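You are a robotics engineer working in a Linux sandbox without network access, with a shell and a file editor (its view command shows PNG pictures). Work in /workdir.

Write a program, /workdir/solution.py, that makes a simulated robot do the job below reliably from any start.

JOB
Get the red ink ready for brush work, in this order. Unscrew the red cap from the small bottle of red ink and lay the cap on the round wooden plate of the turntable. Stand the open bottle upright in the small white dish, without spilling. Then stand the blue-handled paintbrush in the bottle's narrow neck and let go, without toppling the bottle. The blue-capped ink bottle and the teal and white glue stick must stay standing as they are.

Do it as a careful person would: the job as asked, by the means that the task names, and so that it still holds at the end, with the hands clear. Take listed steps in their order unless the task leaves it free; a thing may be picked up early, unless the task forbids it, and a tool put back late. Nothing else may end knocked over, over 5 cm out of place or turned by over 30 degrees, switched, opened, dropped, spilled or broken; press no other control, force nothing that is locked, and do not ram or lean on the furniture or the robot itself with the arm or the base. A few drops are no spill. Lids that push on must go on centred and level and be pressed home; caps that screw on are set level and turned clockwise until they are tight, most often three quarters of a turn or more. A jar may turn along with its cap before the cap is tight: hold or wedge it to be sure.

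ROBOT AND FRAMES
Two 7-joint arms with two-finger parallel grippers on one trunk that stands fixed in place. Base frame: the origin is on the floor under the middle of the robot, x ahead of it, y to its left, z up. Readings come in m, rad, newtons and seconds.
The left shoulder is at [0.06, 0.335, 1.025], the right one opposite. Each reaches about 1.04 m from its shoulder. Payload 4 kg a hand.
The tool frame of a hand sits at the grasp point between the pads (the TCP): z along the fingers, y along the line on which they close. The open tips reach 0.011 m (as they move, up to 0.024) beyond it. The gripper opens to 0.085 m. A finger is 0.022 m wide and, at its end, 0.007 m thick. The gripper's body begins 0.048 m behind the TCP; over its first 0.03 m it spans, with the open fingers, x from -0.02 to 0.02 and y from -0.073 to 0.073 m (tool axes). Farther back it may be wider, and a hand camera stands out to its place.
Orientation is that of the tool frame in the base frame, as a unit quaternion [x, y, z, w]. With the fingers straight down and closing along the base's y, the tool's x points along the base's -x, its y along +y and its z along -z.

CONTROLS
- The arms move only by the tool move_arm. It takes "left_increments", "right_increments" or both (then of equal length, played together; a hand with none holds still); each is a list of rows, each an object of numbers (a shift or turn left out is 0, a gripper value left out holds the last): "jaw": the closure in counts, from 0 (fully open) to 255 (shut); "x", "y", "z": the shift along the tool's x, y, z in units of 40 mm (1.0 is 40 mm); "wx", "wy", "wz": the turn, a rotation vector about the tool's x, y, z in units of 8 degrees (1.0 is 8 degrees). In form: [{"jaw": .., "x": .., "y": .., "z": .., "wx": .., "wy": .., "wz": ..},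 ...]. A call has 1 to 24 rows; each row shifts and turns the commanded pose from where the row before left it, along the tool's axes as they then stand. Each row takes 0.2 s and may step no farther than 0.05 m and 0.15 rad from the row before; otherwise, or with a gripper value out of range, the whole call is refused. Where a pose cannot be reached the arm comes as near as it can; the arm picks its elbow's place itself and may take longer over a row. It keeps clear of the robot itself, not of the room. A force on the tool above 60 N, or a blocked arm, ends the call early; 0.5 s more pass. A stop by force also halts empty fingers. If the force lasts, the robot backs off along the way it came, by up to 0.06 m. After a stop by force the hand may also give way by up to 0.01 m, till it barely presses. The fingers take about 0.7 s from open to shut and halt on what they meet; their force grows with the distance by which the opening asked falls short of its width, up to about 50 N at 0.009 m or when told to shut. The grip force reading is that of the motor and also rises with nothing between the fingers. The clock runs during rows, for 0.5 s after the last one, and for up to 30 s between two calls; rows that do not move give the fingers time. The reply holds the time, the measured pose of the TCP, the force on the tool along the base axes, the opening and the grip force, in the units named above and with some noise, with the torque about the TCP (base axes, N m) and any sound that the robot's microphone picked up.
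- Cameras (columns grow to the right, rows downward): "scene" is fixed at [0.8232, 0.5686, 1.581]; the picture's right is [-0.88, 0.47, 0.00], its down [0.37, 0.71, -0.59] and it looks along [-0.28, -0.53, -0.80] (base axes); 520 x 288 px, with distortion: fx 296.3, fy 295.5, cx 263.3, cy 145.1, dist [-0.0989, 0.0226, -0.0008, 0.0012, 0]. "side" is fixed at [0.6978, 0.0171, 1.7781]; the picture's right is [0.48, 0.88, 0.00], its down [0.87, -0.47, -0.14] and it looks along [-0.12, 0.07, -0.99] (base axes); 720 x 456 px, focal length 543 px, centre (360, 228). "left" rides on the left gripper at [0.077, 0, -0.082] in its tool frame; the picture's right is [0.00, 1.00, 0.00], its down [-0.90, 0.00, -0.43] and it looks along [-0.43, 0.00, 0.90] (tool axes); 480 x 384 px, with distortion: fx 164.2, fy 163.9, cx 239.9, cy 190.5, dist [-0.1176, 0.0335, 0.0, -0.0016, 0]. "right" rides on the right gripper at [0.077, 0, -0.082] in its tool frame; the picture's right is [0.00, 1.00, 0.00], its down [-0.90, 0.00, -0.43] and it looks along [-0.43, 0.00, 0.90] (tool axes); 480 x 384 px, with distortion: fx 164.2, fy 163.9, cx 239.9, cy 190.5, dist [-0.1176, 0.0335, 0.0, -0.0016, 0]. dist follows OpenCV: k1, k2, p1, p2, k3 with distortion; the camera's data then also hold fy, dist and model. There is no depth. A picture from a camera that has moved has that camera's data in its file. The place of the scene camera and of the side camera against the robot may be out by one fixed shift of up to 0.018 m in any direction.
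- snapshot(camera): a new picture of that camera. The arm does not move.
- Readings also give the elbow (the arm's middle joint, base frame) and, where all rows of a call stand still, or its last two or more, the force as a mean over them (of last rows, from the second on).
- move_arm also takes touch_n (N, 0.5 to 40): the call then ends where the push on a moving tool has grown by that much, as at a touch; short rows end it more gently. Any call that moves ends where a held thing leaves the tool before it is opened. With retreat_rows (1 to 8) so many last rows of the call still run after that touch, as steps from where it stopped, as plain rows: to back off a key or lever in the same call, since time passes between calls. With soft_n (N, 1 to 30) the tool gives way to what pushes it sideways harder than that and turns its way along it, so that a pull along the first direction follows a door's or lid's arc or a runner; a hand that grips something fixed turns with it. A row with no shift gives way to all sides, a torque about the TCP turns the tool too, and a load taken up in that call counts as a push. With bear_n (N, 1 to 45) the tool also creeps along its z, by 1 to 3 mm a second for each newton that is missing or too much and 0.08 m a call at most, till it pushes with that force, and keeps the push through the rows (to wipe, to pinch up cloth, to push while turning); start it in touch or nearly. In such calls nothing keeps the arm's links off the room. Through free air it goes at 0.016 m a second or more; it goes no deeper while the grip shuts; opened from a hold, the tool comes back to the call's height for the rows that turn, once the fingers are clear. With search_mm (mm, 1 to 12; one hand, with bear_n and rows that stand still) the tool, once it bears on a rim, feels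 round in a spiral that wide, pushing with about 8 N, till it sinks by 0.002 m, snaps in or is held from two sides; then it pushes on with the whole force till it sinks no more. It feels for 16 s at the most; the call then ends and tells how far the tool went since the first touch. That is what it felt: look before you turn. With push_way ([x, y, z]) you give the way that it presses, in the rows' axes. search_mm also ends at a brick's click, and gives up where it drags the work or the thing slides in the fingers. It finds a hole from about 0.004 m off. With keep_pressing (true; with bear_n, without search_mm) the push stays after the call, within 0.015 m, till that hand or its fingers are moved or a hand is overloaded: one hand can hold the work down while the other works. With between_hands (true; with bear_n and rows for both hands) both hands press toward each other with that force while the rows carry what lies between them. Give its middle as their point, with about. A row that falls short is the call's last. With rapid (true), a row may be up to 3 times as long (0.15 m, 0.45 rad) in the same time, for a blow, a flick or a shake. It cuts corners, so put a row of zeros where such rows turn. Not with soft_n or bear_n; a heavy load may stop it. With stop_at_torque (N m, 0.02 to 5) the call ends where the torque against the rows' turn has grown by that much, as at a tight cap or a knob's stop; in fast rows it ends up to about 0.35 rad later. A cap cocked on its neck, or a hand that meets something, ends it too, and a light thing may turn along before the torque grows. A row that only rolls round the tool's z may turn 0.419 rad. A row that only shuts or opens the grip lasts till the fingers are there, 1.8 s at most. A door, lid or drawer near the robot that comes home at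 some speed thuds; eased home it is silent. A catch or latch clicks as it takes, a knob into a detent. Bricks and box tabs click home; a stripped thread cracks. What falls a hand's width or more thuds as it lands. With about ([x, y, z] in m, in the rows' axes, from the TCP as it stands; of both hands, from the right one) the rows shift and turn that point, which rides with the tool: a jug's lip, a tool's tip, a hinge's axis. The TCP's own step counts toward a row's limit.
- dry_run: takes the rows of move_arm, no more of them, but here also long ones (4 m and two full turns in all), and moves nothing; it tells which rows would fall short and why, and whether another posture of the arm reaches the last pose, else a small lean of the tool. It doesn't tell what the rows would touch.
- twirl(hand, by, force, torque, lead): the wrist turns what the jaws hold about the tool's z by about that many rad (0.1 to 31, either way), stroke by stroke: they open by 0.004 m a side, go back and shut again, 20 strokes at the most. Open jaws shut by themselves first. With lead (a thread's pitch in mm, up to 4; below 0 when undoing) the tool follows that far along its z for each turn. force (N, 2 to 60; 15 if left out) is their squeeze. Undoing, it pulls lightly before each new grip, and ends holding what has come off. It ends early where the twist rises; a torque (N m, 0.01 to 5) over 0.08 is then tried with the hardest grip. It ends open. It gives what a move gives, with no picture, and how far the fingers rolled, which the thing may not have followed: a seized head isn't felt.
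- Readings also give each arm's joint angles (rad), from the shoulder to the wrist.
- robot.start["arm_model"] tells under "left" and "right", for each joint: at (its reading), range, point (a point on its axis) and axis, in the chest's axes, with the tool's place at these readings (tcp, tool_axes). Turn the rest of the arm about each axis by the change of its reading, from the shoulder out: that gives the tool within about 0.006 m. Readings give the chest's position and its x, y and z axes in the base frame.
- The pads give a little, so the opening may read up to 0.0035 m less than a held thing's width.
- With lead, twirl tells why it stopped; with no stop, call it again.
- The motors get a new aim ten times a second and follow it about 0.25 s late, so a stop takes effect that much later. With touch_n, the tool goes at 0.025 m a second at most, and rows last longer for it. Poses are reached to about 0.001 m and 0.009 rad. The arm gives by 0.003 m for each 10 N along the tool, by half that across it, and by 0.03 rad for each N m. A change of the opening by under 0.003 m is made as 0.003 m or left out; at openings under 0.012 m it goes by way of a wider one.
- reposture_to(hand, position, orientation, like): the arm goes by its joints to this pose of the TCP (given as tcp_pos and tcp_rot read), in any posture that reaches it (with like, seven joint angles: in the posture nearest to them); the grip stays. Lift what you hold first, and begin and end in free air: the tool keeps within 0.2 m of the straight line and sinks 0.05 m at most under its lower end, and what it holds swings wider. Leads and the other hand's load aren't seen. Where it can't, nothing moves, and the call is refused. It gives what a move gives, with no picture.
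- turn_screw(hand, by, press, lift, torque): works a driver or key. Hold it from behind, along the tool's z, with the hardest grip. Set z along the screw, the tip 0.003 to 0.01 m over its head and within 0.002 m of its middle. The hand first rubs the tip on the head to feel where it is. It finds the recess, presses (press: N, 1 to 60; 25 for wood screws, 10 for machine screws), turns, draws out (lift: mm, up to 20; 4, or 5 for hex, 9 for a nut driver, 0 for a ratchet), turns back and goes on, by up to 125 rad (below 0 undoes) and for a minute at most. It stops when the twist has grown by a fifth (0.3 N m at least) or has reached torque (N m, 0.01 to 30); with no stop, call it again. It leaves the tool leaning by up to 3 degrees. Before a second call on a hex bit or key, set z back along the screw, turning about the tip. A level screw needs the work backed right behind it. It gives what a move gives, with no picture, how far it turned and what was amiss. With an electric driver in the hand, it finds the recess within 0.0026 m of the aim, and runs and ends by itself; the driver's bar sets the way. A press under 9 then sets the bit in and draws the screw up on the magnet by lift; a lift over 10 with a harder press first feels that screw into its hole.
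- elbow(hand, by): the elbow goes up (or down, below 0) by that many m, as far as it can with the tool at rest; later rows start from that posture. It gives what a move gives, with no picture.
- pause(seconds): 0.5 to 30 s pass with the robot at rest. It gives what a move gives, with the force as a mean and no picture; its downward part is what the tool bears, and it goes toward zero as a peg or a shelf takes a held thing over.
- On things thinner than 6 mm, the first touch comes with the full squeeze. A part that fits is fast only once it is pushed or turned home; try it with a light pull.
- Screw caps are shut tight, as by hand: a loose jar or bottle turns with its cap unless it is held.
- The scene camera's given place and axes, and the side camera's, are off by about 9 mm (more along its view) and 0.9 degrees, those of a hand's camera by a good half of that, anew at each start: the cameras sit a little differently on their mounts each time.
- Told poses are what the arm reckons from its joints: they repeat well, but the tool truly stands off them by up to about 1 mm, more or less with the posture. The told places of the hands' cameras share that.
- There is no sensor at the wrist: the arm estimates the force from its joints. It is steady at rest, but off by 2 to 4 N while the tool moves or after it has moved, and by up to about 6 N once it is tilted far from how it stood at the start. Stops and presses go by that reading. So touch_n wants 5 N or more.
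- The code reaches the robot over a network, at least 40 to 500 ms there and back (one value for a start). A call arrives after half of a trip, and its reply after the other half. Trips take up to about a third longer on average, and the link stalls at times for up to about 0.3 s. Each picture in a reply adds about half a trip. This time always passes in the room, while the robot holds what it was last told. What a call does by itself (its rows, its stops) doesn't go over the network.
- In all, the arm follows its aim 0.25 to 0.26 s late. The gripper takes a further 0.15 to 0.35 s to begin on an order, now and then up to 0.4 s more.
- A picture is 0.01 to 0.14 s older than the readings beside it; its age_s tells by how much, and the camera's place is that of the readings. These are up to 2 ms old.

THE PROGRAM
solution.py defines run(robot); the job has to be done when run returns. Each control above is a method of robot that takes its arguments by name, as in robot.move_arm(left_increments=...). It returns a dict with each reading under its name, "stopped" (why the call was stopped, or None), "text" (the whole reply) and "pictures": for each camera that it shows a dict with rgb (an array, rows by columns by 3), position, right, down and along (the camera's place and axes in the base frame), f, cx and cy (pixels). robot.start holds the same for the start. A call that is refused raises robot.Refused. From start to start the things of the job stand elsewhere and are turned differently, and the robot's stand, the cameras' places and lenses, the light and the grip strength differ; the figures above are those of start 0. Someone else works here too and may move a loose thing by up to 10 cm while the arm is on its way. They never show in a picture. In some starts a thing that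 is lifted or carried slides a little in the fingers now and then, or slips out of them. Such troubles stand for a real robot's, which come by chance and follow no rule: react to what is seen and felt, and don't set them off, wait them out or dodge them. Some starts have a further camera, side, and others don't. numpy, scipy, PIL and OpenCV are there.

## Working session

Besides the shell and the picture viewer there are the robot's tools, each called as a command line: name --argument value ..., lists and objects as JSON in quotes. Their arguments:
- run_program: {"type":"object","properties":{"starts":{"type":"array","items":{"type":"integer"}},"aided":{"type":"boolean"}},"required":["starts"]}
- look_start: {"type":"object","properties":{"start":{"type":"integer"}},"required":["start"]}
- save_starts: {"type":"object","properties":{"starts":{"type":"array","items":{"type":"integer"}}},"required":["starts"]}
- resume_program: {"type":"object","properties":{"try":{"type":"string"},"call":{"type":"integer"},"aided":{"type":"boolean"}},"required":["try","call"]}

Start 0 reads:
time_s: 0.0
left_tcp_pos: [0.4073, 0.2131, 1.1031]
left_tcp_rot: [0.0, 1.0, 0.0, 0.0]
left_wrist_force: [0.0, 0.0, 0.0]
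left_ft_torque: [0.0, 0.0, 0.0]
left_grip_width: 0.0851
left_gripper_force: 0.1
left_joint angles: [0.082, 0.141, -0.283, 1.529, 0.038, 1.478, 2.777]
left_elbow: [0.1181, 0.331, 1.4419]
right_tcp_pos: [0.4362, -0.1457, 1.0541]
right_tcp_rot: [0.0, 1.0, 0.001, 0.001]
right_wrist_force: [0.0, 0.0, 0.0]
right_ft_torque: [0.0, 0.0, 0.0]
right_grip_width: 0.0851
right_gripper_force: 0.1
right_joint angles: [-0.038, 0.342, -0.691, 1.501, 0.218, 1.375, 2.477]
right_elbow: [0.1971, -0.342, 1.4231]
chest position: [0.0001, -0.0, 1.0248]
chest axes: [[1.0, -0.0002, 0.0], [0.0002, 1.0, 0.0], [0.0, 0.0, 1.0]]
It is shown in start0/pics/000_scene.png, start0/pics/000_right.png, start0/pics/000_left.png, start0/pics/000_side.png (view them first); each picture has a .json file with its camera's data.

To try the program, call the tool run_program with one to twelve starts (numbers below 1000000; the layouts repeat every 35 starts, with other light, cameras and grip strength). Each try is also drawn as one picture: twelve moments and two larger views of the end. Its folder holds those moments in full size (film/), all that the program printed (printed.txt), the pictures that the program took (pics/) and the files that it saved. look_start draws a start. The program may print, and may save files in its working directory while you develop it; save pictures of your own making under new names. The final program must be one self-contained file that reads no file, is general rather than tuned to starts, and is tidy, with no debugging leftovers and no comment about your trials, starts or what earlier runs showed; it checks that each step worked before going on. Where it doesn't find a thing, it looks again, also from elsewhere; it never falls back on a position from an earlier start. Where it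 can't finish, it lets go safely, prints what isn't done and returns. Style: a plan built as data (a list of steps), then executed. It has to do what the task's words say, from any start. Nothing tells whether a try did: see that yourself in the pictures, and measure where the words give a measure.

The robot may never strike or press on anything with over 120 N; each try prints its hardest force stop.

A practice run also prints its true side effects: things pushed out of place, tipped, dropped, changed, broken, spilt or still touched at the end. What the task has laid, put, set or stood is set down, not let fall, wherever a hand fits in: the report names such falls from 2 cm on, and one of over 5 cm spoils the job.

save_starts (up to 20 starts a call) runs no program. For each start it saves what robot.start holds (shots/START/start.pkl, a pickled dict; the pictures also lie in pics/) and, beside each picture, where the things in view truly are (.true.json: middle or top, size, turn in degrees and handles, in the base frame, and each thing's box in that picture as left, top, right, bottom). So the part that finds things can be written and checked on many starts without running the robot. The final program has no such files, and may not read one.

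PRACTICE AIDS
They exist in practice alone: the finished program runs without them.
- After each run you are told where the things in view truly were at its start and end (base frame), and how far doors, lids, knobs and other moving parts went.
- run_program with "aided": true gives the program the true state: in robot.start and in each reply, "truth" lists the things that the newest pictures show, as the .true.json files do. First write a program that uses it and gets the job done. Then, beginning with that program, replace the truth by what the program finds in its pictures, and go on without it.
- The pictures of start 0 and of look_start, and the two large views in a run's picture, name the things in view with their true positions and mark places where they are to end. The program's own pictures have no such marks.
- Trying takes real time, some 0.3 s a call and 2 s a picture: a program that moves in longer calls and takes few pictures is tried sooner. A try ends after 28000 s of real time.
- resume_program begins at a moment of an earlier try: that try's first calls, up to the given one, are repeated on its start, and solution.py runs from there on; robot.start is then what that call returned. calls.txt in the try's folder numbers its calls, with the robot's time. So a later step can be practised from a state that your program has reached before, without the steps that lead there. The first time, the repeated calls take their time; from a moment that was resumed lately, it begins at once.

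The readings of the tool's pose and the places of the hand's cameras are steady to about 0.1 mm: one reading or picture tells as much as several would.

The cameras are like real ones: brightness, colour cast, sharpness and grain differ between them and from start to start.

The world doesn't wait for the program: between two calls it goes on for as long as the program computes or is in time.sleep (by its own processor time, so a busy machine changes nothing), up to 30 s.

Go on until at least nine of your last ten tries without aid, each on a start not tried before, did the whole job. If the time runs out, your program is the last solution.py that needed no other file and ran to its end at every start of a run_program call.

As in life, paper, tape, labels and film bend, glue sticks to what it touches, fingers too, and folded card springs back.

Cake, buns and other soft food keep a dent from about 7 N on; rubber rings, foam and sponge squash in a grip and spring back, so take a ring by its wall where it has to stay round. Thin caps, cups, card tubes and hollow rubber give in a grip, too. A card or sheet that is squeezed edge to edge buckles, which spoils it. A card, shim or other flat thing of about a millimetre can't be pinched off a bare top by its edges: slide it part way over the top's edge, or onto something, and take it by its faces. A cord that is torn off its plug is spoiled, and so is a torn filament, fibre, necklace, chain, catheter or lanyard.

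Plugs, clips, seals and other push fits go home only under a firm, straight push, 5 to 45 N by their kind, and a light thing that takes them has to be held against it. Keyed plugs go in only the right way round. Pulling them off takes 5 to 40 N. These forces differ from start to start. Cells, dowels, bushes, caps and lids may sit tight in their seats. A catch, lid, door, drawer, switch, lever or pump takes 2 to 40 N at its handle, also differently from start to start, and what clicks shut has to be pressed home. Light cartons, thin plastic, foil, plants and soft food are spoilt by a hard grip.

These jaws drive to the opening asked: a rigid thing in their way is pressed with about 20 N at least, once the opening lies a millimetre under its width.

```bash
cd /workdir; ls -laR . | head -50; for f in start0/pics/*.json; do echo $f; cat $f; echo; done; nproc; python3 -c "import cv2, scipy, numpy; print(cv2.__version__, scipy.__version__, numpy.__version__)"
```

```text
.:
total 16
drwxr-xr-x  4 agent agent 4096 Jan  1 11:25 .
drwxr-xr-x 22 root  root  4096 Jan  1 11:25 ..
drwxr-xr-x  2 agent agent 4096 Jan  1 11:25 pics
drwxr-xr-x  3 agent agent 4096 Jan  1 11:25 start0

./pics:
total 8
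drwxr-xr-x 2 agent agent 4096 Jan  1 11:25 .
drwxr-xr-x 4 agent agent 4096 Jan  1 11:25 ..

./start0:
total 12
drwxr-xr-x 3 agent agent 4096 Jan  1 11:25 .
drwxr-xr-x 4 agent agent 4096 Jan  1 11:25 ..
drwxr-xr-x 2 agent agent 4096 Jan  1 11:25 pics

./start0/pics:
total 1256
drwxr-xr-x 2 agent agent   4096 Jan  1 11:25 .
drwxr-xr-x 3 agent agent   4096 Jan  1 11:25 ..
-rw-r--r-- 1 agent agent    269 Jan  1  1970 000_left.json
-rw-r--r-- 1 agent agent 235761 Jan  1  1970 000_left.png
-rw-r--r-- 1 agent agent    273 Jan  1  1970 000_right.json
-rw-r--r-- 1 agent agent 294713 Jan  1  1970 000_right.png
-rw-r--r-- 1 agent agent    275 Jan  1  1970 000_scene.json
-rw-r--r-- 1 agent agent 218903 Jan  1  1970 000_scene.png
-rw-r--r-- 1 agent agent    195 Jan  1  1970 000_side.json
-rw-r--r-- 1 agent agent 503812 Jan  1  1970 000_side.png
start0/pics/000_left.json
{"position": [0.3301, 0.2131, 1.1844], "right": [0.0002, 1.0, -0.0004], "down": [0.9025, 0.0, 0.4308], "along": [0.4308, -0.0005, -0.9025], "f": 164.2, "cx": 239.9, "cy": 190.5, "fy": 163.9, "dist": [-0.1176, 0.0335, 0.0, -0.0016, 0], "model": "radial", "age_s": 0.042}
start0/pics/000_right.json
{"position": [0.3579, -0.1471, 1.1352], "right": [-0.0003, 1.0, 0.0019], "down": [0.9016, -0.0005, 0.4326], "along": [0.4326, 0.0018, -0.9016], "f": 164.2, "cx": 239.9, "cy": 190.5, "fy": 163.9, "dist": [-0.1176, 0.0335, 0.0, -0.0016, 0], "model": "radial", "age_s": 0.038}
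start0/pics/000_scene.json
{"position": [0.8232, 0.5686, 1.581], "right": [-0.8848, 0.466, 0.0], "down": [0.3748, 0.7117, -0.5941], "along": [-0.2768, -0.5257, -0.8044], "f": 296.3, "cx": 263.3, "cy": 145.1, "fy": 295.5, "dist": [-0.0989, 0.0226, -0.0008, 0.0012, 0], "model": "radial", "age_s": 0.116}
start0/pics/000_side.json
{"position": [0.6978, 0.0171, 1.7781], "right": [0.4796, 0.8775, 0.0], "down": [0.8689, -0.4749, -0.14], "along": [-0.1228, 0.0671, -0.9902], "f": 542.8, "cx": 360.0, "cy": 228.0, "age_s": 0.123}
2
4.12.0 1.16.1 2.3.5
```

View /workdir/start0/pics/000_scene.png

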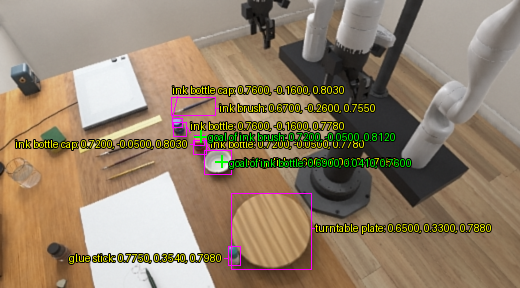

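View /workdir/start0/pics/000_side.png

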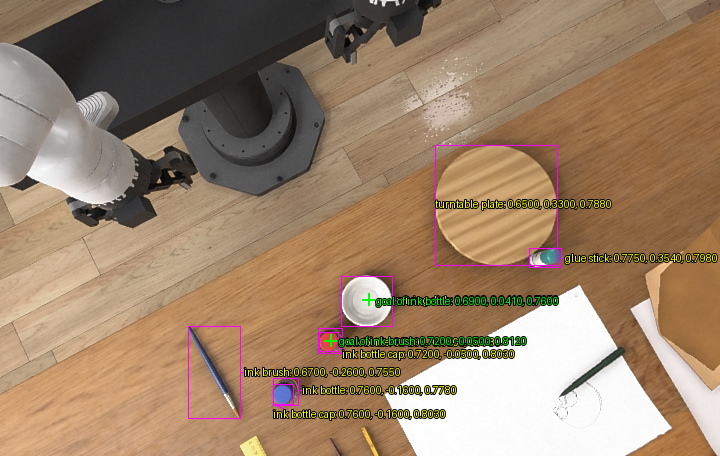

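View /workdir/start0/pics/000_left.png

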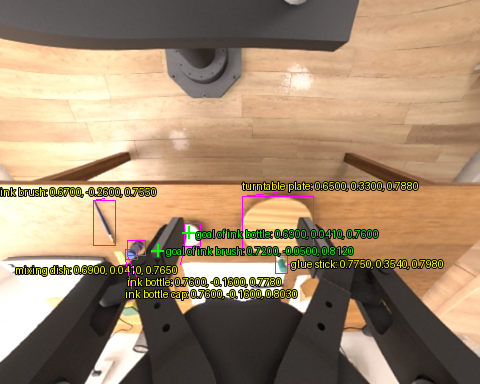

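View /workdir/start0/pics/000_right.png

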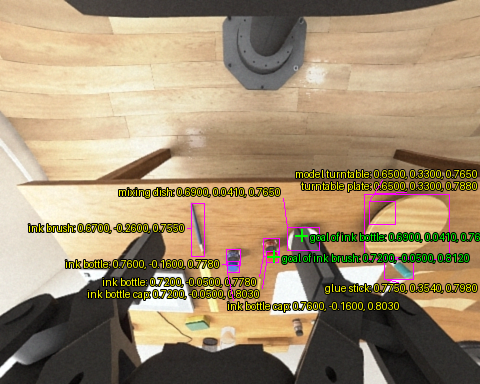

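save_starts --starts '[0,1,2,3,4,5,6,7,8,9,10,11,12,13,14,15,16,17,18,19]'

```text
shots/0: start.pkl, pics/000_scene.true.json, pics/000_right.true.json, pics/000_left.true.json, pics/000_side.true.json
shots/1: start.pkl, pics/000_scene.true.json, pics/000_right.true.json, pics/000_left.true.json, pics/000_side.true.json
shots/2: start.pkl, pics/000_scene.true.json, pics/000_right.true.json, pics/000_left.true.json, pics/000_side.true.json
shots/3: start.pkl, pics/000_scene.true.json, pics/000_right.true.json, pics/000_left.true.json, pics/000_side.true.json
shots/4: start.pkl, pics/000_scene.true.json, pics/000_right.true.json, pics/000_left.true.json, pics/000_side.true.json
shots/5: start.pkl, pics/000_scene.true.json, pics/000_right.true.json, pics/000_left.true.json, pics/000_side.true.json
shots/6: start.pkl, pics/000_scene.true.json, pics/000_right.true.json, pics/000_left.true.json, pics/000_side.true.json
shots/7: start.pkl, pics/000_scene.true.json, pics/000_right.true.json, pics/000_left.true.json, pics/000_side.true.json
shots/8: start.pkl, pics/000_scene.true.json, pics/000_right.true.json, pics/000_left.true.json, pics/000_side.true.json
shots/9: start.pkl, pics/000_scene.true.json, pics/000_right.true.json, pics/000_left.true.json, pics/000_side.true.json
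shots/10: start.pkl, pics/000_scene.true.json, pics/000_right.true.json, pics/000_left.true.json, pics/000_side.true.json
shots/11: start.pkl, pics/000_scene.true.json, pics/000_right.true.json, pics/000_left.true.json, pics/000_side.true.json
shots/12: start.pkl, pics/000_scene.true.json, pics/000_right.true.json, pics/000_left.true.json, pics/000_side.true.json
shots/13: start.pkl, pics/000_scene.true.json, pics/000_right.true.json, pics/000_left.true.json, pics/000_side.true.json
shots/14: start.pkl, pics/000_scene.true.json, pics/000_right.true.json, pics/000_left.true.json, pics/000_side.true.json
shots/15: start.pkl, pics/000_scene.true.json, pics/000_right.true.json, pics/000_left.true.json, pics/000_side.true.json
shots/16: start.pkl, pics/000_scene.true.json, pics/000_right.true.json, pics/000_left.true.json, pics/000_side.true.json
shots/17: start.pkl, pics/000_scene.true.json, pics/000_right.true.json, pics/000_left.true.json, pics/000_side.true.json
shots/18: start.pkl, pics/000_scene.true.json, pics/000_right.true.json, pics/000_left.true.json, pics/000_side.true.json
shots/19: start.pkl, pics/000_scene.true.json, pics/000_right.true.json, pics/000_left.true.json, pics/000_side.true.json
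```

```bash
cd /workdir; ls -R shots/0 shots/1; python3 - <<'E'
import pickle,json
s=pickle.load(open('shots/0/start.pkl','rb'))
for k,v in s.items():
    if k=='pictures':
        for c,p in v.items(): print(c,{a:(b if a!='rgb' else b.shape) for a,b in p.items()})
    else: print(k,repr(v))
print(json.dumps(json.load(open('shots/0/pics/000_side.true.json')),indent=None))
print(json.dumps(json.load(open('shots/0/pics/000_right.true.json')),indent=None))
E
```

```text
shots/0:
pics
start.pkl

shots/0/pics:
000_left.json
000_left.png
000_left.true.json
000_right.json
000_right.png
000_right.true.json
000_scene.json
000_scene.png
000_scene.true.json
000_side.json
000_side.png
000_side.true.json

shots/1:
pics
start.pkl

shots/1/pics:
000_left.json
000_left.png
000_left.true.json
000_right.json
000_right.png
000_right.true.json
000_scene.json
000_scene.png
000_scene.true.json
000_side.json
000_side.png
000_side.true.json
stopped None
text 'time_s: 0.0\nleft_tcp_pos: [0.4073, 0.2131, 1.1031]\nleft_tcp_rot: [0.0, 1.0, 0.0, 0.0]\nleft_wrist_force: [0.0, 0.0, 0.0]\nleft_ft_torque: [0.0, 0.0, 0.0]\nleft_grip_width: 0.0851\nleft_gripper_force: 0.1\nleft_joint angles: [0.082, 0.141, -0.283, 1.529, 0.038, 1.478, 2.777]\nleft_elbow: [0.1181, 0.331, 1.4419]\nright_tcp_pos: [0.4362, -0.1457, 1.0541]\nright_tcp_rot: [0.0, 1.0, 0.001, 0.001]\nright_wrist_force: [0.0, 0.0, 0.0]\nright_ft_torque: [0.0, 0.0, 0.0]\nright_grip_width: 0.0851\nright_gripper_force: 0.1\nright_joint angles: [-0.038, 0.342, -0.691, 1.501, 0.218, 1.375, 2.477]\nright_elbow: [0.1971, -0.342, 1.4231]\nchest position: [0.0001, -0.0, 1.0248]\nchest axes: [[1.0, -0.0002, 0.0], [0.0002, 1.0, 0.0], [0.0, 0.0, 1.0]]'
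time_s 0.0
left_tcp_pos [0.4073, 0.2131, 1.1031]
left_tcp_rot [0.0, 1.0, 0.0, 0.0]
left_wrist_force [0.0, 0.0, 0.0]
left_ft_torque [0.0, 0.0, 0.0]
left_grip_width 0.0851
left_gripper_force 0.1
left_joint angles [0.082, 0.141, -0.283, 1.529, 0.038, 1.478, 2.777]
left_elbow [0.1181, 0.331, 1.4419]
right_tcp_pos [0.4362, -0.1457, 1.0541]
right_tcp_rot [0.0, 1.0, 0.001, 0.001]
right_wrist_force [0.0, 0.0, 0.0]
right_ft_torque [0.0, 0.0, 0.0]
right_grip_width 0.0851
right_gripper_force 0.1
right_joint angles [-0.038, 0.342, -0.691, 1.501, 0.218, 1.375, 2.477]
right_elbow [0.1971, -0.342, 1.4231]
chest position [0.0001, -0.0, 1.0248]
chest axes [[1.0, -0.0002, 0.0], [0.0002, 1.0, 0.0], [0.0, 0.0, 1.0]]
scene {'position': array([0.8232, 0.5686, 1.581 ]), 'right': array([-0.8848,  0.466 ,  0.    ]), 'down': array([ 0.3748,  0.7117, -0.5941]), 'along': array([-0.2768, -0.5257, -0.8044]), 'f': 296.3, 'cx': 263.3, 'cy': 145.1, 'fy': 295.5, 'dist': array([-0.0989,  0.0226, -0.0008,  0.0012,  0.    ]), 'model': 'radial', 'age_s': 0.116, 'rgb': (288, 520, 3)}
right {'position': array([ 0.3579, -0.1471,  1.1352]), 'right': array([-3.0e-04,  1.0e+00,  1.9e-03]), 'down': array([ 9.016e-01, -5.000e-04,  4.326e-01]), 'along': array([ 0.4326,  0.0018, -0.9016]), 'f': 164.2, 'cx': 239.9, 'cy': 190.5, 'fy': 163.9, 'dist': array([-0.1176,  0.0335,  0.    , -0.0016,  0.    ]), 'model': 'radial', 'age_s': 0.038, 'rgb': (384, 480, 3)}
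left {'position': array([0.3301, 0.2131, 1.1844]), 'right': array([ 2.e-04,  1.e+00, -4.e-04]), 'down': array([0.9025, 0.    , 0.4308]), 'along': array([ 4.308e-01, -5.000e-04, -9.025e-01]), 'f': 164.2, 'cx': 239.9, 'cy': 190.5, 'fy': 163.9, 'dist': array([-0.1176,  0.0335,  0.    , -0.0016,  0.    ]), 'model': 'radial', 'age_s': 0.042, 'rgb': (384, 480, 3)}
side {'position': array([0.6978, 0.0171, 1.7781]), 'right': array([0.4796, 0.8775, 0.    ]), 'down': array([ 0.8689, -0.4749, -0.14  ]), 'along': array([-0.1228,  0.0671, -0.9902]), 'f': 542.8, 'cx': 360.0, 'cy': 228.0, 'age_s': 0.123, 'rgb': (456, 720, 3)}
arm_model {'left': {'at': [0.08168, 0.1405, -0.28187, 1.52891, 0.0391, 1.47812, 2.77699], 'range': [[-3.05433, 3.05433], [-2.19911, 2.19911], [-3.05433, 3.05433], [0.03491, 2.53073], [-3.05433, 3.05433], [-2.04204, 2.04204], [-3.05433, 3.05433]], 'point': [[0.06, 0.33, -0.1284], [0.0604, 0.3354, 0.0], [0.0903, 0.3393, 0.2083], [0.1174, 0.3309, 0.4169], [0.3091, 0.251, 0.3977], [0.4076, 0.2132, 0.3879], [0.4074, 0.2131, 0.2204]], 'axis': [[0.0, 0.0, -1.0], [0.0815, 0.9967, 0.0], [0.1396, -0.0114, 0.9901], [0.3528, 0.9349, -0.039], [0.9303, -0.3549, -0.093], [0.3565, 0.9343, -0.0001], [-0.0004, 0.0001, -1.0]], 'slides': [False, False, False, False, False, False, False], 'tcp': [0.4074, 0.2131, 0.0784], 'tool_axes': [[-1.0, -0.0001, 0.0004], [-0.0001, 1.0, 0.0001], [-0.0004, 0.0001, -1.0]]}, 'right': {'at': [-0.03857, 0.34191, -0.6908, 1.50098, 0.21869, 1.37514, 2.47627], 'range': [[-3.05433, 3.05433], [-2.19911, 2.19911], [-3.05433, 3.05433], [0.03491, 2.53073], [-3.05433, 3.05433], [-2.04204, 2.04204], [-3.05433, 3.05433]], 'point': [[0.06, -0.33, -0.1284], [0.0598, -0.3354, 0.0], [0.13, -0.3445, 0.1982], [0.1969, -0.3421, 0.3978], [0.3541, -0.2107, 0.3591], [0.4358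, -0.1464, 0.3387], [0.4359, -0.1459, 0.1713]], 'axis': [[0.0, 0.0, 1.0], [0.0386, 0.9993, 0.0], [-0.3351, 0.0129, -0.9421], [-0.57, 0.7934, 0.2136], [-0.7717, -0.6062, 0.1922], [-0.6176, 0.7865, 0.0007], [-0.0014, -0.002, 1.0]], 'slides': [False, False, False, False, False, False, False], 'tcp': [0.4361, -0.1456, 0.0292], 'tool_axes': [[-1.0, -0.0004, -0.0014], [-0.0004, 1.0, 0.002], [0.0014, 0.002, -1.0]]}}
{"time_s": 0.0, "things": [{"name": "ink bottle", "centre": [0.72, -0.05, 0.778], "size": [0.041, 0.041, 0.056], "yaw": -90.0, "tilt": 0, "foot_top_z": [0.75, 0.806], "box": [318, 328, 342, 353]}, {"name": "turntable", "top": [0.65, 0.33, 0.795], "size": [0.156, 0.156], "yaw": -90.0}, {"name": "mixing dish", "centre": [0.69, 0.041, 0.765], "size": [0.09, 0.088, 0.029], "yaw": 109.0, "tilt": 0, "foot_top_z": [0.75, 0.779], "box": [341, 276, 392, 326]}, {"name": "ink brush", "centre": [0.67, -0.26, 0.755], "size": [0.012, 0.012, 0.19], "yaw": -90.0, "tilt": 91, "foot_top_z": [0.745, 0.765], "box": [188, 326, 240, 418]}, {"name": "ink bottle", "centre": [0.76, -0.16, 0.778], "size": [0.041, 0.041, 0.056], "yaw": -90.0, "tilt": 0, "foot_top_z": [0.75, 0.806], "box": [273, 378, 298, 405]}, {"name": "glue stick", "centre": [0.775, 0.354, 0.798], "size": [0.025, 0.024, 0.097], "yaw": -82.0, "tilt": 0, "foot_top_z": [0.75, 0.847], "box": [529, 248, 561, 267]}, {"name": "ink bottle cap", "centre": [0.72, -0.05, 0.803], "size": [0.032, 0.032, 0.013], "yaw": -90.0, "tilt": 0, "foot_top_z": [0.796, 0.809], "box": [319, 332, 338, 351]}, {"name": "ink bottle cap", "centre": [0.76, -0.16, 0.803], "size": [0.032, 0.032, 0.013], "yaw": -90.0, "tilt": 0, "foot_top_z": [0.796, 0.809], "box": [273, 384, 293, 404]}, {"name": "turntable plate", "centre": [0.65, 0.33, 0.788], "handles": [[0.544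, 0.33, 0.788]], "moves": "turns", "axis": [0.0, 0.0, 1.0], "pivot": [0.65, 0.33, 0.75], "now": -0.0, "shut_open": [0.0, 360.0], "box": [435, 145, 557, 265]}, {"name": "model turntable", "centre": [0.65, 0.33, 0.765], "size": [0.15, 0.15, 0.03], "yaw": -90.0, "tilt": 0, "foot_top_z": [0.75, 0.78]}]}
{"time_s": 0.0, "things": [{"name": "ink bottle", "centre": [0.72, -0.05, 0.778], "size": [0.041, 0.041, 0.056], "yaw": -90.0, "tilt": 0, "foot_top_z": [0.75, 0.806], "box": [263, 238, 279, 256]}, {"name": "turntable", "top": [0.65, 0.33, 0.795], "size": [0.156, 0.156], "yaw": -90.0}, {"name": "mixing dish", "centre": [0.69, 0.041, 0.765], "size": [0.09, 0.088, 0.029], "yaw": 109.0, "tilt": 0, "foot_top_z": [0.75, 0.779], "box": [287, 227, 319, 250]}, {"name": "ink brush", "centre": [0.67, -0.26, 0.755], "size": [0.012, 0.012, 0.19], "yaw": -90.0, "tilt": 91, "foot_top_z": [0.745, 0.765], "box": [191, 203, 204, 256]}, {"name": "ink bottle", "centre": [0.76, -0.16, 0.778], "size": [0.041, 0.041, 0.056], "yaw": -90.0, "tilt": 0, "foot_top_z": [0.75, 0.806], "box": [226, 249, 240, 265]}, {"name": "glue stick", "centre": [0.775, 0.354, 0.798], "size": [0.025, 0.024, 0.097], "yaw": -82.0, "tilt": 0, "foot_top_z": [0.75, 0.847], "box": [384, 257, 413, 279]}, {"name": "ink bottle cap", "centre": [0.72, -0.05, 0.803], "size": [0.032, 0.032, 0.013], "yaw": -90.0, "tilt": 0, "foot_top_z": [0.796, 0.809], "box": [266, 251, 278, 262]}, {"name": "ink bottle cap", "centre": [0.76, -0.16, 0.803], "size": [0.032, 0.032, 0.013], "yaw": -90.0, "tilt": 0, "foot_top_z": [0.796, 0.809], "box": [227, 261, 239, 272]}, {"name": "turntable plate", "centre": [0.65, 0.33, 0.788], "handles": [[0.544, 0.33, 0.788]], "moves": "turns", "axis": [0.0, 0.0, 1.0], "pivot": [0.65, 0.33, 0.75], "now": -0.0, "shut_open":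 [0.0, 360.0], "box": [364, 194, 449, 259]}, {"name": "model turntable", "centre": [0.65, 0.33, 0.765], "size": [0.15, 0.15, 0.03], "yaw": -90.0, "tilt": 0, "foot_top_z": [0.75, 0.78], "box": [369, 201, 395, 224]}]}
```

save_starts --starts '[20,21,22,23,24,25,26,27,28,29,30,31,32,33,34]'

```text
shots/20: start.pkl, pics/000_scene.true.json, pics/000_right.true.json, pics/000_left.true.json, pics/000_side.true.json
shots/21: start.pkl, pics/000_scene.true.json, pics/000_right.true.json, pics/000_left.true.json, pics/000_side.true.json
shots/22: start.pkl, pics/000_scene.true.json, pics/000_right.true.json, pics/000_left.true.json, pics/000_side.true.json
shots/23: start.pkl, pics/000_scene.true.json, pics/000_right.true.json, pics/000_left.true.json, pics/000_side.true.json
shots/24: start.pkl, pics/000_scene.true.json, pics/000_right.true.json, pics/000_left.true.json, pics/000_side.true.json
shots/25: start.pkl, pics/000_scene.true.json, pics/000_right.true.json, pics/000_left.true.json, pics/000_side.true.json
shots/26: start.pkl, pics/000_scene.true.json, pics/000_right.true.json, pics/000_left.true.json, pics/000_side.true.json
shots/27: start.pkl, pics/000_scene.true.json, pics/000_right.true.json, pics/000_left.true.json, pics/000_side.true.json
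shots/28: start.pkl, pics/000_scene.true.json, pics/000_right.true.json, pics/000_left.true.json, pics/000_side.true.json
shots/29: start.pkl, pics/000_scene.true.json, pics/000_right.true.json, pics/000_left.true.json, pics/000_side.true.json
shots/30: start.pkl, pics/000_scene.true.json, pics/000_right.true.json, pics/000_left.true.json, pics/000_side.true.json
shots/31: start.pkl, pics/000_scene.true.json, pics/000_right.true.json, pics/000_left.true.json, pics/000_side.true.json
shots/32: start.pkl, pics/000_scene.true.json, pics/000_right.true.json, pics/000_left.true.json, pics/000_side.true.json
shots/33: start.pkl, pics/000_scene.true.json, pics/000_right.true.json, pics/000_left.true.json, pics/000_side.true.json
shots/34: start.pkl, pics/000_scene.true.json, pics/000_right.true.json, pics/000_left.true.json, pics/000_side.true.json
```

```bash
cd /workdir; mkdir -p dev; cat > dev/tr.py <<'E'
import pickle,json,glob,numpy as np
def load(n): return pickle.load(open(f'/workdir/shots/{n}/start.pkl','rb'))
def truth(n):
    out=[]
    for f in sorted(glob.glob(f'/workdir/shots/{n}/pics/*.true.json')):
        for t in json.load(open(f))['things']:
            k=(t['name'],tuple(t.get('centre',t.get('top'))))
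            if not any((o['name'],tuple(o.get('centre',o.get('top'))))==k for o in out): out.append(t)
    return out
E
python3 - <<'E'
import sys; sys.path.insert(0,'dev')
from tr import *
for n in range(20):
    s=load(n)
    print(n,list(s['pictures']),s['left_tcp_pos'],s['right_tcp_pos'],s['left_tcp_rot'],s['chest position'], s['pictures']['scene']['position'], s['pictures']['left']['rgb'].shape, s['pictures']['left']['f'])
    for t in sorted(truth(n),key=lambda t:t['name']):
        print('    ',t['name'],t.get('centre',t.get('top')),t.get('size'),t.get('yaw'),t.get('tilt'),t.get('foot_top_z'))
E
```

```text
0 ['scene', 'right', 'left', 'side'] [0.4073, 0.2131, 1.1031] [0.4362, -0.1457, 1.0541] [0.0, 1.0, 0.0, 0.0] [0.0001, -0.0, 1.0248] [0.8232 0.5686 1.581 ] (384, 480, 3) 164.2
     glue stick [0.775, 0.354, 0.798] [0.025, 0.024, 0.097] -82.0 0 [0.75, 0.847]
     ink bottle [0.72, -0.05, 0.778] [0.041, 0.041, 0.056] -90.0 0 [0.75, 0.806]
     ink bottle [0.76, -0.16, 0.778] [0.041, 0.041, 0.056] -90.0 0 [0.75, 0.806]
     ink bottle cap [0.72, -0.05, 0.803] [0.032, 0.032, 0.013] -90.0 0 [0.796, 0.809]
     ink bottle cap [0.76, -0.16, 0.803] [0.032, 0.032, 0.013] -90.0 0 [0.796, 0.809]
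     ink brush [0.67, -0.26, 0.755] [0.012, 0.012, 0.19] -90.0 91 [0.745, 0.765]
     mixing dish [0.69, 0.041, 0.765] [0.09, 0.088, 0.029] 109.0 0 [0.75, 0.779]
     model turntable [0.65, 0.33, 0.765] [0.15, 0.15, 0.03] -90.0 0 [0.75, 0.78]
     turntable [0.65, 0.33, 0.795] [0.156, 0.156] -90.0 None None
     turntable plate [0.65, 0.33, 0.788] None None None None
1 ['scene', 'right', 'left', 'side'] [0.485, 0.2453, 1.0176] [0.449, -0.0989, 1.0766] [0.0, 1.0, 0.0, 0.0] [0.0003, -0.0, 1.025] [1.0119 0.2594 1.6303] (384, 480, 3) 164.2
     glue stick [0.731, 0.101, 0.798] [0.025, 0.024, 0.097] 166.0 0 [0.75, 0.847]
     ink bottle [0.67, 0.0, 0.778] [0.041, 0.041, 0.056] -90.0 0 [0.75, 0.806]
     ink bottle [0.71, -0.11, 0.778] [0.041, 0.041, 0.056] -90.0 0 [0.75, 0.806]
     ink bottle cap [0.67, 0.0, 0.803] [0.032, 0.032, 0.013] -90.0 0 [0.796, 0.809]
     ink bottle cap [0.71, -0.11, 0.803] [0.032, 0.032, 0.013] -90.0 0 [0.796, 0.809]
     ink brush [0.62, -0.21, 0.755] [0.012, 0.012, 0.19] -90.0 91 [0.745, 0.765]
     mixing dish [0.589, 0.183, 0.765] [0.09, 0.088, 0.029] -71.0 0 [0.75, 0.779]
     turntable [0.6, 0.38, 0.795] [0.156, 0.156] -90.0 None None
     turntable plate [0.6, 0.38, 0.788] None None None None
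2 ['scene', 'right', 'left', 'side'] [0.4054, 0.2178, 1.1242] [0.5127, -0.1813, 1.0272] [0.0, 1.0, 0.0, 0.0] [0.0002, -0.0001, 1.0248] [1.0665 0.5645 1.4271] (384, 480, 3) 164.2
     glue stick [0.741, 0.182, 0.798] [0.025, 0.024, 0.097] -121.0 0 [0.75, 0.847]
     ink bottle [0.72, -0.05, 0.778] [0.041, 0.041, 0.056] -90.0 0 [0.75, 0.806]
     ink bottle [0.76, -0.16, 0.778] [0.041, 0.041, 0.056] -90.0 0 [0.75, 0.806]
     ink bottle cap [0.72, -0.05, 0.803] [0.032, 0.032, 0.013] -90.0 0 [0.796, 0.809]
     ink bottle cap [0.76, -0.16, 0.803] [0.032, 0.032, 0.013] -90.0 0 [0.796, 0.809]
     ink brush [0.67, -0.26, 0.755] [0.012, 0.012, 0.19] -90.0 91 [0.745, 0.765]
     mixing dish [0.609, 0.096, 0.765] [0.09, 0.088, 0.029] -23.0 0 [0.75, 0.779]
     turntable [0.65, 0.33, 0.795] [0.156, 0.156] -90.0 None None
     turntable plate [0.65, 0.33, 0.788] None None None None
3 ['scene', 'right', 'left', 'side'] [0.4262, 0.1709, 1.1029] [0.4203, -0.1869, 1.0989] [0.0, 1.0, 0.0, 0.0] [0.0, 0.0, 1.0248] [ 0.9515 -0.3528  1.5815] (384, 480, 3) 164.2
     glue stick [0.637, 0.158, 0.798] [0.025, 0.024, 0.097] 125.0 0 [0.75, 0.847]
     ink bottle [0.72, -0.05, 0.778] [0.041, 0.041, 0.056] -90.0 0 [0.75, 0.806]
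     ink bottle [0.76, -0.16, 0.778] [0.041, 0.041, 0.056] -90.0 0 [0.75, 0.806]
     ink bottle cap [0.72, -0.05, 0.803] [0.032, 0.032, 0.013] -90.0 0 [0.796, 0.809]
     ink brush [0.67, -0.26, 0.755] [0.012, 0.012, 0.19] -90.0 91 [0.745, 0.765]
     mixing dish [0.708, 0.051, 0.765] [0.09, 0.088, 0.029] -104.0 0 [0.75, 0.779]
     model turntable [0.65, 0.33, 0.765] [0.15, 0.15, 0.03] -90.0 0 [0.75, 0.78]
     turntable [0.65, 0.33, 0.795] [0.156, 0.156] -90.0 None None
     turntable plate [0.65, 0.33, 0.788] None None None None
4 ['scene', 'right', 'left', 'side'] [0.4277, 0.1684, 1.0703] [0.5014, -0.2082, 1.0533] [0.0, 1.0, 0.0, 0.0] [0.0, -0.0001, 1.0249] [ 1.0513 -0.4964  1.4208] (384, 480, 3) 164.2
     glue stick [0.759, 0.159, 0.798] [0.025, 0.024, 0.097] -8.0 0 [0.75, 0.847]
     ink bottle [0.77, -0.05, 0.778] [0.041, 0.041, 0.056] -90.0 0 [0.75, 0.806]
     ink bottle [0.81, -0.16, 0.778] [0.041, 0.041, 0.056] -90.0 0 [0.75, 0.806]
     ink bottle cap [0.77, -0.05, 0.803] [0.032, 0.032, 0.013] -90.0 0 [0.796, 0.809]
     ink bottle cap [0.81, -0.16, 0.803] [0.032, 0.032, 0.013] -90.0 0 [0.796, 0.809]
     ink brush [0.72, -0.26, 0.755] [0.012, 0.012, 0.19] -90.0 91 [0.745, 0.765]
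     mixing dish [0.822, 0.066, 0.765] [0.09, 0.088, 0.029] -8.0 0 [0.75, 0.779]
     model turntable [0.7, 0.33, 0.765] [0.15, 0.15, 0.03] -90.0 0 [0.75, 0.78]
     turntable [0.7, 0.33, 0.795] [0.156, 0.156] -90.0 None None
     turntable plate [0.7, 0.33, 0.788] None None None None
5 ['scene', 'right', 'left', 'side'] [0.4086, 0.2119, 1.1156] [0.4107, -0.2076, 1.1223] [-0.002, 1.0, 0.0, 0.001] [0.0, 0.0002, 1.0249] [ 0.6027 -0.6334  1.4289] (384, 480, 3) 164.2
     glue stick [0.67, 0.059, 0.798] [0.025, 0.024, 0.097] 176.0 0 [0.75, 0.847]
     ink bottle [0.77, -0.05, 0.778] [0.041, 0.041, 0.056] -90.0 0 [0.75, 0.806]
     ink bottle [0.81, -0.16, 0.778] [0.041, 0.041, 0.056] -90.0 0 [0.75, 0.806]
     ink brush [0.72, -0.26, 0.755] [0.012, 0.012, 0.19] -90.0 91 [0.745, 0.765]
     mixing dish [0.784, 0.047, 0.765] [0.09, 0.088, 0.029] 98.0 0 [0.75, 0.779]
     turntable [0.7, 0.33, 0.795] [0.156, 0.156] -90.0 None None
6 ['scene', 'right', 'left', 'side'] [0.4194, 0.1889, 1.1267] [0.4999, -0.2134, 1.0459] [0.0, 1.0, 0.0, 0.0] [-0.0, 0.0002, 1.0248] [0.9659 0.6523 1.4233] (384, 480, 3) 164.2
     glue stick [0.587, 0.193, 0.798] [0.025, 0.024, 0.097] 127.0 0 [0.75, 0.847]
     ink bottle [0.72, -0.05, 0.778] [0.041, 0.041, 0.056] -90.0 0 [0.75, 0.806]
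     ink bottle [0.76, -0.16, 0.778] [0.041, 0.041, 0.056] -90.0 0 [0.75, 0.806]
     ink bottle cap [0.76, -0.16, 0.803] [0.032, 0.032, 0.013] -90.0 0 [0.796, 0.809]
     ink bottle cap [0.72, -0.05, 0.803] [0.032, 0.032, 0.013] -90.0 0 [0.796, 0.809]
     ink brush [0.67, -0.26, 0.755] [0.012, 0.012, 0.19] -90.0 91 [0.745, 0.765]
     mixing dish [0.707, 0.051, 0.765] [0.09, 0.088, 0.029] -109.0 0 [0.75, 0.779]
     turntable [0.65, 0.33, 0.795] [0.156, 0.156] -90.0 None None
     turntable plate [0.65, 0.33, 0.788] None None None None
7 ['scene', 'right', 'left', 'side'] [0.425, 0.1758, 1.1141] [0.4402, -0.1317, 1.1152] [0.0, 1.0, 0.0, 0.001] [0.0001, -0.0, 1.0248] [ 0.8383 -0.3389  1.6056] (384, 480, 3) 164.2
     glue stick [0.65, 0.1, 0.798] [0.025, 0.024, 0.097] -107.0 0 [0.75, 0.847]
     ink bottle [0.72, 0.0, 0.778] [0.041, 0.041, 0.056] -90.0 0 [0.75, 0.806]
     ink bottle [0.76, -0.11, 0.778] [0.041, 0.041, 0.056] -90.0 0 [0.75, 0.806]
     ink bottle cap [0.72, 0.0, 0.803] [0.032, 0.032, 0.013] -90.0 0 [0.796, 0.809]
     ink bottle cap [0.76, -0.11, 0.803] [0.032, 0.032, 0.013] -90.0 0 [0.796, 0.809]
     ink brush [0.67, -0.21, 0.755] [0.012, 0.012, 0.19] -90.0 91 [0.745, 0.765]
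     mixing dish [0.768, 0.209, 0.765] [0.09, 0.088, 0.029] 161.0 0 [0.75, 0.779]
     turntable [0.65, 0.38, 0.795] [0.156, 0.156] -90.0 None None
     turntable plate [0.65, 0.38, 0.788] None None None None
8 ['scene', 'right', 'left', 'side'] [0.4261, 0.1718, 1.1233] [0.5056, -0.1998, 1.0193] [0.0, 1.0, -0.001, 0.0] [0.0002, -0.0001, 1.0247] [0.6894 0.7503 1.3486] (384, 480, 3) 164.2
     glue stick [0.758, 0.078, 0.798] [0.025, 0.024, 0.097] -97.0 0 [0.75, 0.847]
     ink bottle [0.72, -0.1, 0.778] [0.041, 0.041, 0.056] -90.0 0 [0.75, 0.806]
     ink bottle [0.76, -0.21, 0.778] [0.041, 0.041, 0.056] -90.0 0 [0.75, 0.806]
     ink bottle cap [0.72, -0.1, 0.803] [0.032, 0.032, 0.013] -90.0 0 [0.796, 0.809]
     ink bottle cap [0.76, -0.21, 0.803] [0.032, 0.032, 0.013] -90.0 0 [0.796, 0.809]
     ink brush [0.67, -0.31, 0.755] [0.012, 0.012, 0.19] -90.0 91 [0.745, 0.765]
     mixing dish [0.656, 0.061, 0.765] [0.09, 0.088, 0.029] -58.0 0 [0.75, 0.779]
     model turntable [0.65, 0.28, 0.765] [0.15, 0.15, 0.03] -90.0 0 [0.75, 0.78]
     turntable [0.65, 0.28, 0.795] [0.156, 0.156] -90.0 None None
     turntable plate [0.65, 0.28, 0.788] None None None None
9 ['scene', 'right', 'left', 'side'] [0.4858, 0.2436, 1.0402] [0.4314, -0.1594, 1.0628] [0.0, 1.0, 0.0, 0.0] [0.0001, -0.0002, 1.0249] [ 1.0726 -0.2264  1.5793] (384, 480, 3) 164.2
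     glue stick [0.772, 0.259, 0.798] [0.025, 0.024, 0.097] 136.0 0 [0.75, 0.847]
     ink bottle [0.72, -0.05, 0.778] [0.041, 0.041, 0.056] -90.0 0 [0.75, 0.806]
     ink bottle [0.76, -0.16, 0.778] [0.041, 0.041, 0.056] -90.0 0 [0.75, 0.806]
     ink bottle cap [0.72, -0.05, 0.803] [0.032, 0.032, 0.013] -90.0 0 [0.796, 0.809]
     ink bottle cap [0.76, -0.16, 0.803] [0.032, 0.032, 0.013] -90.0 0 [0.796, 0.809]
     ink brush [0.67, -0.26, 0.755] [0.012, 0.012, 0.19] -90.0 91 [0.745, 0.765]
     mixing dish [0.754, 0.132, 0.765] [0.09, 0.088, 0.029] -138.0 0 [0.75, 0.779]
     model turntable [0.65, 0.33, 0.765] [0.15, 0.15, 0.03] -90.0 0 [0.75, 0.78]
     turntable [0.65, 0.33, 0.795] [0.156, 0.156] -90.0 None None
     turntable plate [0.65, 0.33, 0.788] None None None None
10 ['scene', 'right', 'left', 'side'] [0.4749, 0.2629, 1.0501] [0.4342, -0.1513, 1.1224] [0.001, 1.0, 0.0, 0.0] [0.0, 0.0001, 1.0249] [ 0.7839 -0.4164  1.5713] (384, 480, 3) 164.2
     glue stick [0.656, 0.152, 0.798] [0.025, 0.024, 0.097] 51.0 0 [0.75, 0.847]
     ink bottle [0.72, 0.0, 0.778] [0.041, 0.041, 0.056] -90.0 0 [0.75, 0.806]
     ink bottle [0.76, -0.11, 0.778] [0.041, 0.041, 0.056] -90.0 0 [0.75, 0.806]
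     ink bottle cap [0.72, 0.0, 0.803] [0.032, 0.032, 0.013] -90.0 0 [0.796, 0.809]
     ink brush [0.67, -0.21, 0.755] [0.012, 0.012, 0.19] -90.0 91 [0.745, 0.765]
     mixing dish [0.634, -0.003, 0.765] [0.09, 0.088, 0.029] 6.0 0 [0.75, 0.779]
     model turntable [0.65, 0.38, 0.765] [0.15, 0.15, 0.03] -90.0 0 [0.75, 0.78]
     turntable [0.65, 0.38, 0.795] [0.156, 0.156] -90.0 None None
     turntable plate [0.65, 0.38, 0.788] None None None None
11 ['scene', 'right', 'left', 'side'] [0.4281, 0.1669, 1.0957] [0.4791, -0.2573, 1.0759] [0.001, 1.0, 0.0, -0.001] [0.0001, -0.0001, 1.0248] [ 0.9994 -0.4265  1.4521] (384, 480, 3) 164.2
     glue stick [0.502, 0.14, 0.798] [0.025, 0.024, 0.097] -94.0 0 [0.75, 0.847]
     ink bottle [0.67, -0.05, 0.778] [0.041, 0.041, 0.056] -90.0 0 [0.75, 0.806]
     ink bottle [0.71, -0.16, 0.778] [0.041, 0.041, 0.056] -90.0 0 [0.75, 0.806]
     ink bottle cap [0.71, -0.16, 0.803] [0.032, 0.032, 0.013] -90.0 0 [0.796, 0.809]
     ink bottle cap [0.67, -0.05, 0.803] [0.032, 0.032, 0.013] -90.0 0 [0.796, 0.809]
     ink brush [0.62, -0.26, 0.755] [0.012, 0.012, 0.19] -90.0 91 [0.745, 0.765]
     mixing dish [0.601, 0.036, 0.765] [0.09, 0.088, 0.029] 80.0 0 [0.75, 0.779]
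     model turntable [0.6, 0.33, 0.765] [0.15, 0.15, 0.03] -90.0 0 [0.75, 0.78]
     turntable [0.6, 0.33, 0.795] [0.156, 0.156] -90.0 None None
     turntable plate [0.6, 0.33, 0.788] None None None None
12 ['scene', 'right', 'left', 'side'] [0.4129, 0.2023, 1.0957] [0.4897, -0.2367, 1.0454] [0.0, 1.0, 0.0, 0.0] [0.0, 0.0001, 1.0248] [1.0491 0.4467 1.5391] (384, 480, 3) 164.2
     glue stick [0.687, 0.18, 0.798] [0.025, 0.024, 0.097] -132.0 0 [0.75, 0.847]
     ink bottle [0.72, -0.05, 0.778] [0.041, 0.041, 0.056] -90.0 0 [0.75, 0.806]
     ink bottle [0.76, -0.16, 0.778] [0.041, 0.041, 0.056] -90.0 0 [0.75, 0.806]
     ink bottle cap [0.76, -0.16, 0.803] [0.032, 0.032, 0.013] -90.0 0 [0.796, 0.809]
     ink bottle cap [0.72, -0.05, 0.803] [0.032, 0.032, 0.013] -90.0 0 [0.796, 0.809]
     ink brush [0.67, -0.26, 0.755] [0.012, 0.012, 0.19] -90.0 91 [0.745, 0.765]
     mixing dish [0.609, 0.052, 0.765] [0.09, 0.088, 0.029] -130.0 0 [0.75, 0.779]
     model turntable [0.65, 0.33, 0.765] [0.15, 0.15, 0.03] -90.0 0 [0.75, 0.78]
     turntable [0.65, 0.33, 0.795] [0.156, 0.156] -90.0 None None
     turntable plate [0.65, 0.33, 0.788] None None None None
13 ['scene', 'right', 'left', 'side'] [0.4283, 0.1675, 1.0741] [0.4432, -0.1213, 1.101] [0.001, 1.0, 0.0, 0.001] [0.0001, -0.0001, 1.0249] [0.8408 0.6964 1.4821] (384, 480, 3) 164.2
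     glue stick [0.734, 0.396, 0.798] [0.025, 0.024, 0.097] -161.0 0 [0.75, 0.847]
     ink bottle [0.67, 0.0, 0.778] [0.041, 0.041, 0.056] -90.0 0 [0.75, 0.806]
     ink bottle [0.71, -0.11, 0.778] [0.041, 0.041, 0.056] -90.0 0 [0.75, 0.806]
     ink bottle cap [0.67, 0.0, 0.803] [0.032, 0.032, 0.013] -90.0 0 [0.796, 0.809]
     ink bottle cap [0.71, -0.11, 0.803] [0.032, 0.032, 0.013] -90.0 0 [0.796, 0.809]
     ink brush [0.62, -0.21, 0.755] [0.012, 0.012, 0.19] -90.0 91 [0.745, 0.765]
     mixing dish [0.533, 0.056, 0.765] [0.09, 0.088, 0.029] 56.0 0 [0.75, 0.779]
     turntable [0.6, 0.38, 0.795] [0.156, 0.156] -90.0 None None
     turntable plate [0.6, 0.38, 0.788] None None None None
14 ['scene', 'right', 'left', 'side'] [0.5106, 0.1866, 1.042] [0.4763, -0.2615, 1.0592] [0.0, 1.0, 0.0, 0.0] [-0.0, 0.0002, 1.0247] [ 0.8912 -0.6246  1.9101] (384, 480, 3) 164.2
     glue stick [0.775, 0.191, 0.798] [0.025, 0.024, 0.097] 164.0 0 [0.75, 0.847]
     ink bottle [0.72, -0.1, 0.778] [0.041, 0.041, 0.056] -90.0 0 [0.75, 0.806]
     ink bottle [0.76, -0.21, 0.778] [0.041, 0.041, 0.056] -90.0 0 [0.75, 0.806]
     ink bottle cap [0.76, -0.21, 0.803] [0.032, 0.032, 0.013] -90.0 0 [0.796, 0.809]
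     ink bottle cap [0.72, -0.1, 0.803] [0.032, 0.032, 0.013] -90.0 0 [0.796, 0.809]
     ink brush [0.67, -0.31, 0.755] [0.012, 0.012, 0.19] -90.0 91 [0.745, 0.765]
     mixing dish [0.595, 0.018, 0.765] [0.09, 0.088, 0.029] 44.0 0 [0.75, 0.779]
     model turntable [0.65, 0.28, 0.765] [0.15, 0.15, 0.03] -90.0 0 [0.75, 0.78]
     turntable [0.65, 0.28, 0.795] [0.156, 0.156] -90.0 None None
     turntable plate [0.65, 0.28, 0.788] None None None None
15 ['scene', 'right', 'left', 'side'] [0.4297, 0.1634, 1.087] [0.501, -0.2112, 1.044] [0.0, 1.0, 0.0, 0.0] [0.0002, -0.0001, 1.0247] [ 1.1604 -0.2135  1.4861] (384, 480, 3) 164.2
     glue stick [0.726, 0.168, 0.798] [0.025, 0.024, 0.097] -96.0 0 [0.75, 0.847]
     ink bottle [0.72, -0.05, 0.778] [0.041, 0.041, 0.056] -90.0 0 [0.75, 0.806]
     ink bottle [0.76, -0.16, 0.778] [0.041, 0.041, 0.056] -90.0 0 [0.75, 0.806]
     ink bottle cap [0.76, -0.16, 0.803] [0.032, 0.032, 0.013] -90.0 0 [0.796, 0.809]
     ink bottle cap [0.72, -0.05, 0.803] [0.032, 0.032, 0.013] -90.0 0 [0.796, 0.809]
     ink brush [0.67, -0.26, 0.755] [0.012, 0.012, 0.19] -90.0 91 [0.745, 0.765]
     mixing dish [0.578, 0.16, 0.765] [0.09, 0.088, 0.029] -163.0 0 [0.75, 0.779]
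     model turntable [0.65, 0.33, 0.765] [0.15, 0.15, 0.03] -90.0 0 [0.75, 0.78]
     turntable [0.65, 0.33, 0.795] [0.156, 0.156] -90.0 None None
     turntable plate [0.65, 0.33, 0.788] None None None None
16 ['scene', 'right', 'left', 'side'] [0.4247, 0.176, 1.1179] [0.4255, -0.1739, 1.0709] [0.002, 1.0, 0.001, -0.002] [0.0, 0.0001, 1.0249] [0.8971 0.5814 1.5815] (384, 480, 3) 164.2
     glue stick [0.774, 0.411, 0.798] [0.025, 0.024, 0.097] -48.0 0 [0.75, 0.847]
     ink bottle [0.72, 0.0, 0.778] [0.041, 0.041, 0.056] -90.0 0 [0.75, 0.806]
     ink bottle [0.76, -0.11, 0.778] [0.041, 0.041, 0.056] -90.0 0 [0.75, 0.806]
     ink bottle cap [0.76, -0.11, 0.803] [0.032, 0.032, 0.013] -90.0 0 [0.796, 0.809]
     ink bottle cap [0.72, 0.0, 0.803] [0.032, 0.032, 0.013] -90.0 0 [0.796, 0.809]
     ink brush [0.67, -0.21, 0.755] [0.012, 0.012, 0.19] -90.0 91 [0.745, 0.765]
     mixing dish [0.58, 0.231, 0.765] [0.09, 0.088, 0.029] 92.0 0 [0.75, 0.779]
     turntable [0.65, 0.38, 0.795] [0.156, 0.156] -90.0 None None
     turntable plate [0.65, 0.38, 0.788] None None None None
17 ['scene', 'right', 'left', 'side'] [0.4347, 0.1496, 1.0519] [0.4714, -0.2702, 1.0525] [0.0, 1.0, 0.0, 0.0] [0.0002, -0.0001, 1.0248] [ 0.8179 -0.5956  1.4857] (384, 480, 3) 164.2
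     glue stick [0.761, 0.349, 0.798] [0.025, 0.024, 0.097] -147.0 0 [0.75, 0.847]
     ink bottle [0.72, -0.1, 0.778] [0.041, 0.041, 0.056] -90.0 0 [0.75, 0.806]
     ink bottle [0.76, -0.21, 0.778] [0.041, 0.041, 0.056] -90.0 0 [0.75, 0.806]
     ink bottle cap [0.76, -0.21, 0.803] [0.032, 0.032, 0.013] -90.0 0 [0.796, 0.809]
     ink bottle cap [0.72, -0.1, 0.803] [0.032, 0.032, 0.013] -90.0 0 [0.796, 0.809]
     ink brush [0.67, -0.31, 0.755] [0.012, 0.012, 0.19] -90.0 91 [0.745, 0.765]
     mixing dish [0.593, 0.095, 0.765] [0.09, 0.088, 0.029] -113.0 0 [0.75, 0.779]
     model turntable [0.65, 0.28, 0.765] [0.15, 0.15, 0.03] -90.0 0 [0.75, 0.78]
     turntable [0.65, 0.28, 0.795] [0.156, 0.156] -90.0 None None
     turntable plate [0.65, 0.28, 0.788] None None None None
18 ['scene', 'right', 'left', 'side'] [0.4249, 0.177, 1.0956] [0.4817, -0.2513, 1.0392] [0.0, 1.0, 0.001, 0.001] [-0.0, -0.0001, 1.0247] [ 0.7593 -0.4376  1.5978] (384, 480, 3) 164.2
     glue stick [0.74, 0.198, 0.798] [0.025, 0.024, 0.097] 38.0 0 [0.75, 0.847]
     ink bottle [0.72, -0.05, 0.778] [0.041, 0.041, 0.056] -90.0 0 [0.75, 0.806]
     ink bottle [0.76, -0.16, 0.778] [0.041, 0.041, 0.056] -90.0 0 [0.75, 0.806]
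     ink bottle cap [0.76, -0.16, 0.803] [0.032, 0.032, 0.013] -90.0 0 [0.796, 0.809]
     ink bottle cap [0.72, -0.05, 0.803] [0.032, 0.032, 0.013] -90.0 0 [0.796, 0.809]
     ink brush [0.67, -0.26, 0.755] [0.012, 0.012, 0.19] -90.0 91 [0.745, 0.765]
     mixing dish [0.663, 0.081, 0.765] [0.09, 0.088, 0.029] 7.0 0 [0.75, 0.779]
     model turntable [0.65, 0.33, 0.765] [0.15, 0.15, 0.03] -90.0 0 [0.75, 0.78]
     turntable [0.65, 0.33, 0.795] [0.156, 0.156] -90.0 None None
     turntable plate [0.65, 0.33, 0.788] None None None None
19 ['scene', 'right', 'left', 'side'] [0.4263, 0.1729, 1.0838] [0.4015, -0.2245, 1.1198] [0.0, 1.0, 0.0, 0.0] [-0.0001, -0.0001, 1.0248] [ 0.819  -0.5378  1.5377] (384, 480, 3) 164.2
     glue stick [0.61, 0.108, 0.798] [0.025, 0.024, 0.097] 166.0 0 [0.75, 0.847]
     ink bottle [0.72, -0.1, 0.778] [0.041, 0.041, 0.056] -90.0 0 [0.75, 0.806]
     ink bottle [0.76, -0.21, 0.778] [0.041, 0.041, 0.056] -90.0 0 [0.75, 0.806]
     ink brush [0.67, -0.31, 0.755] [0.012, 0.012, 0.19] -90.0 91 [0.745, 0.765]
     mixing dish [0.68, 0.021, 0.765] [0.09, 0.088, 0.029] -23.0 0 [0.75, 0.779]
     turntable [0.65, 0.28, 0.795] [0.156, 0.156] -90.0 None None
     turntable plate [0.65, 0.28, 0.788] None None None None
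```

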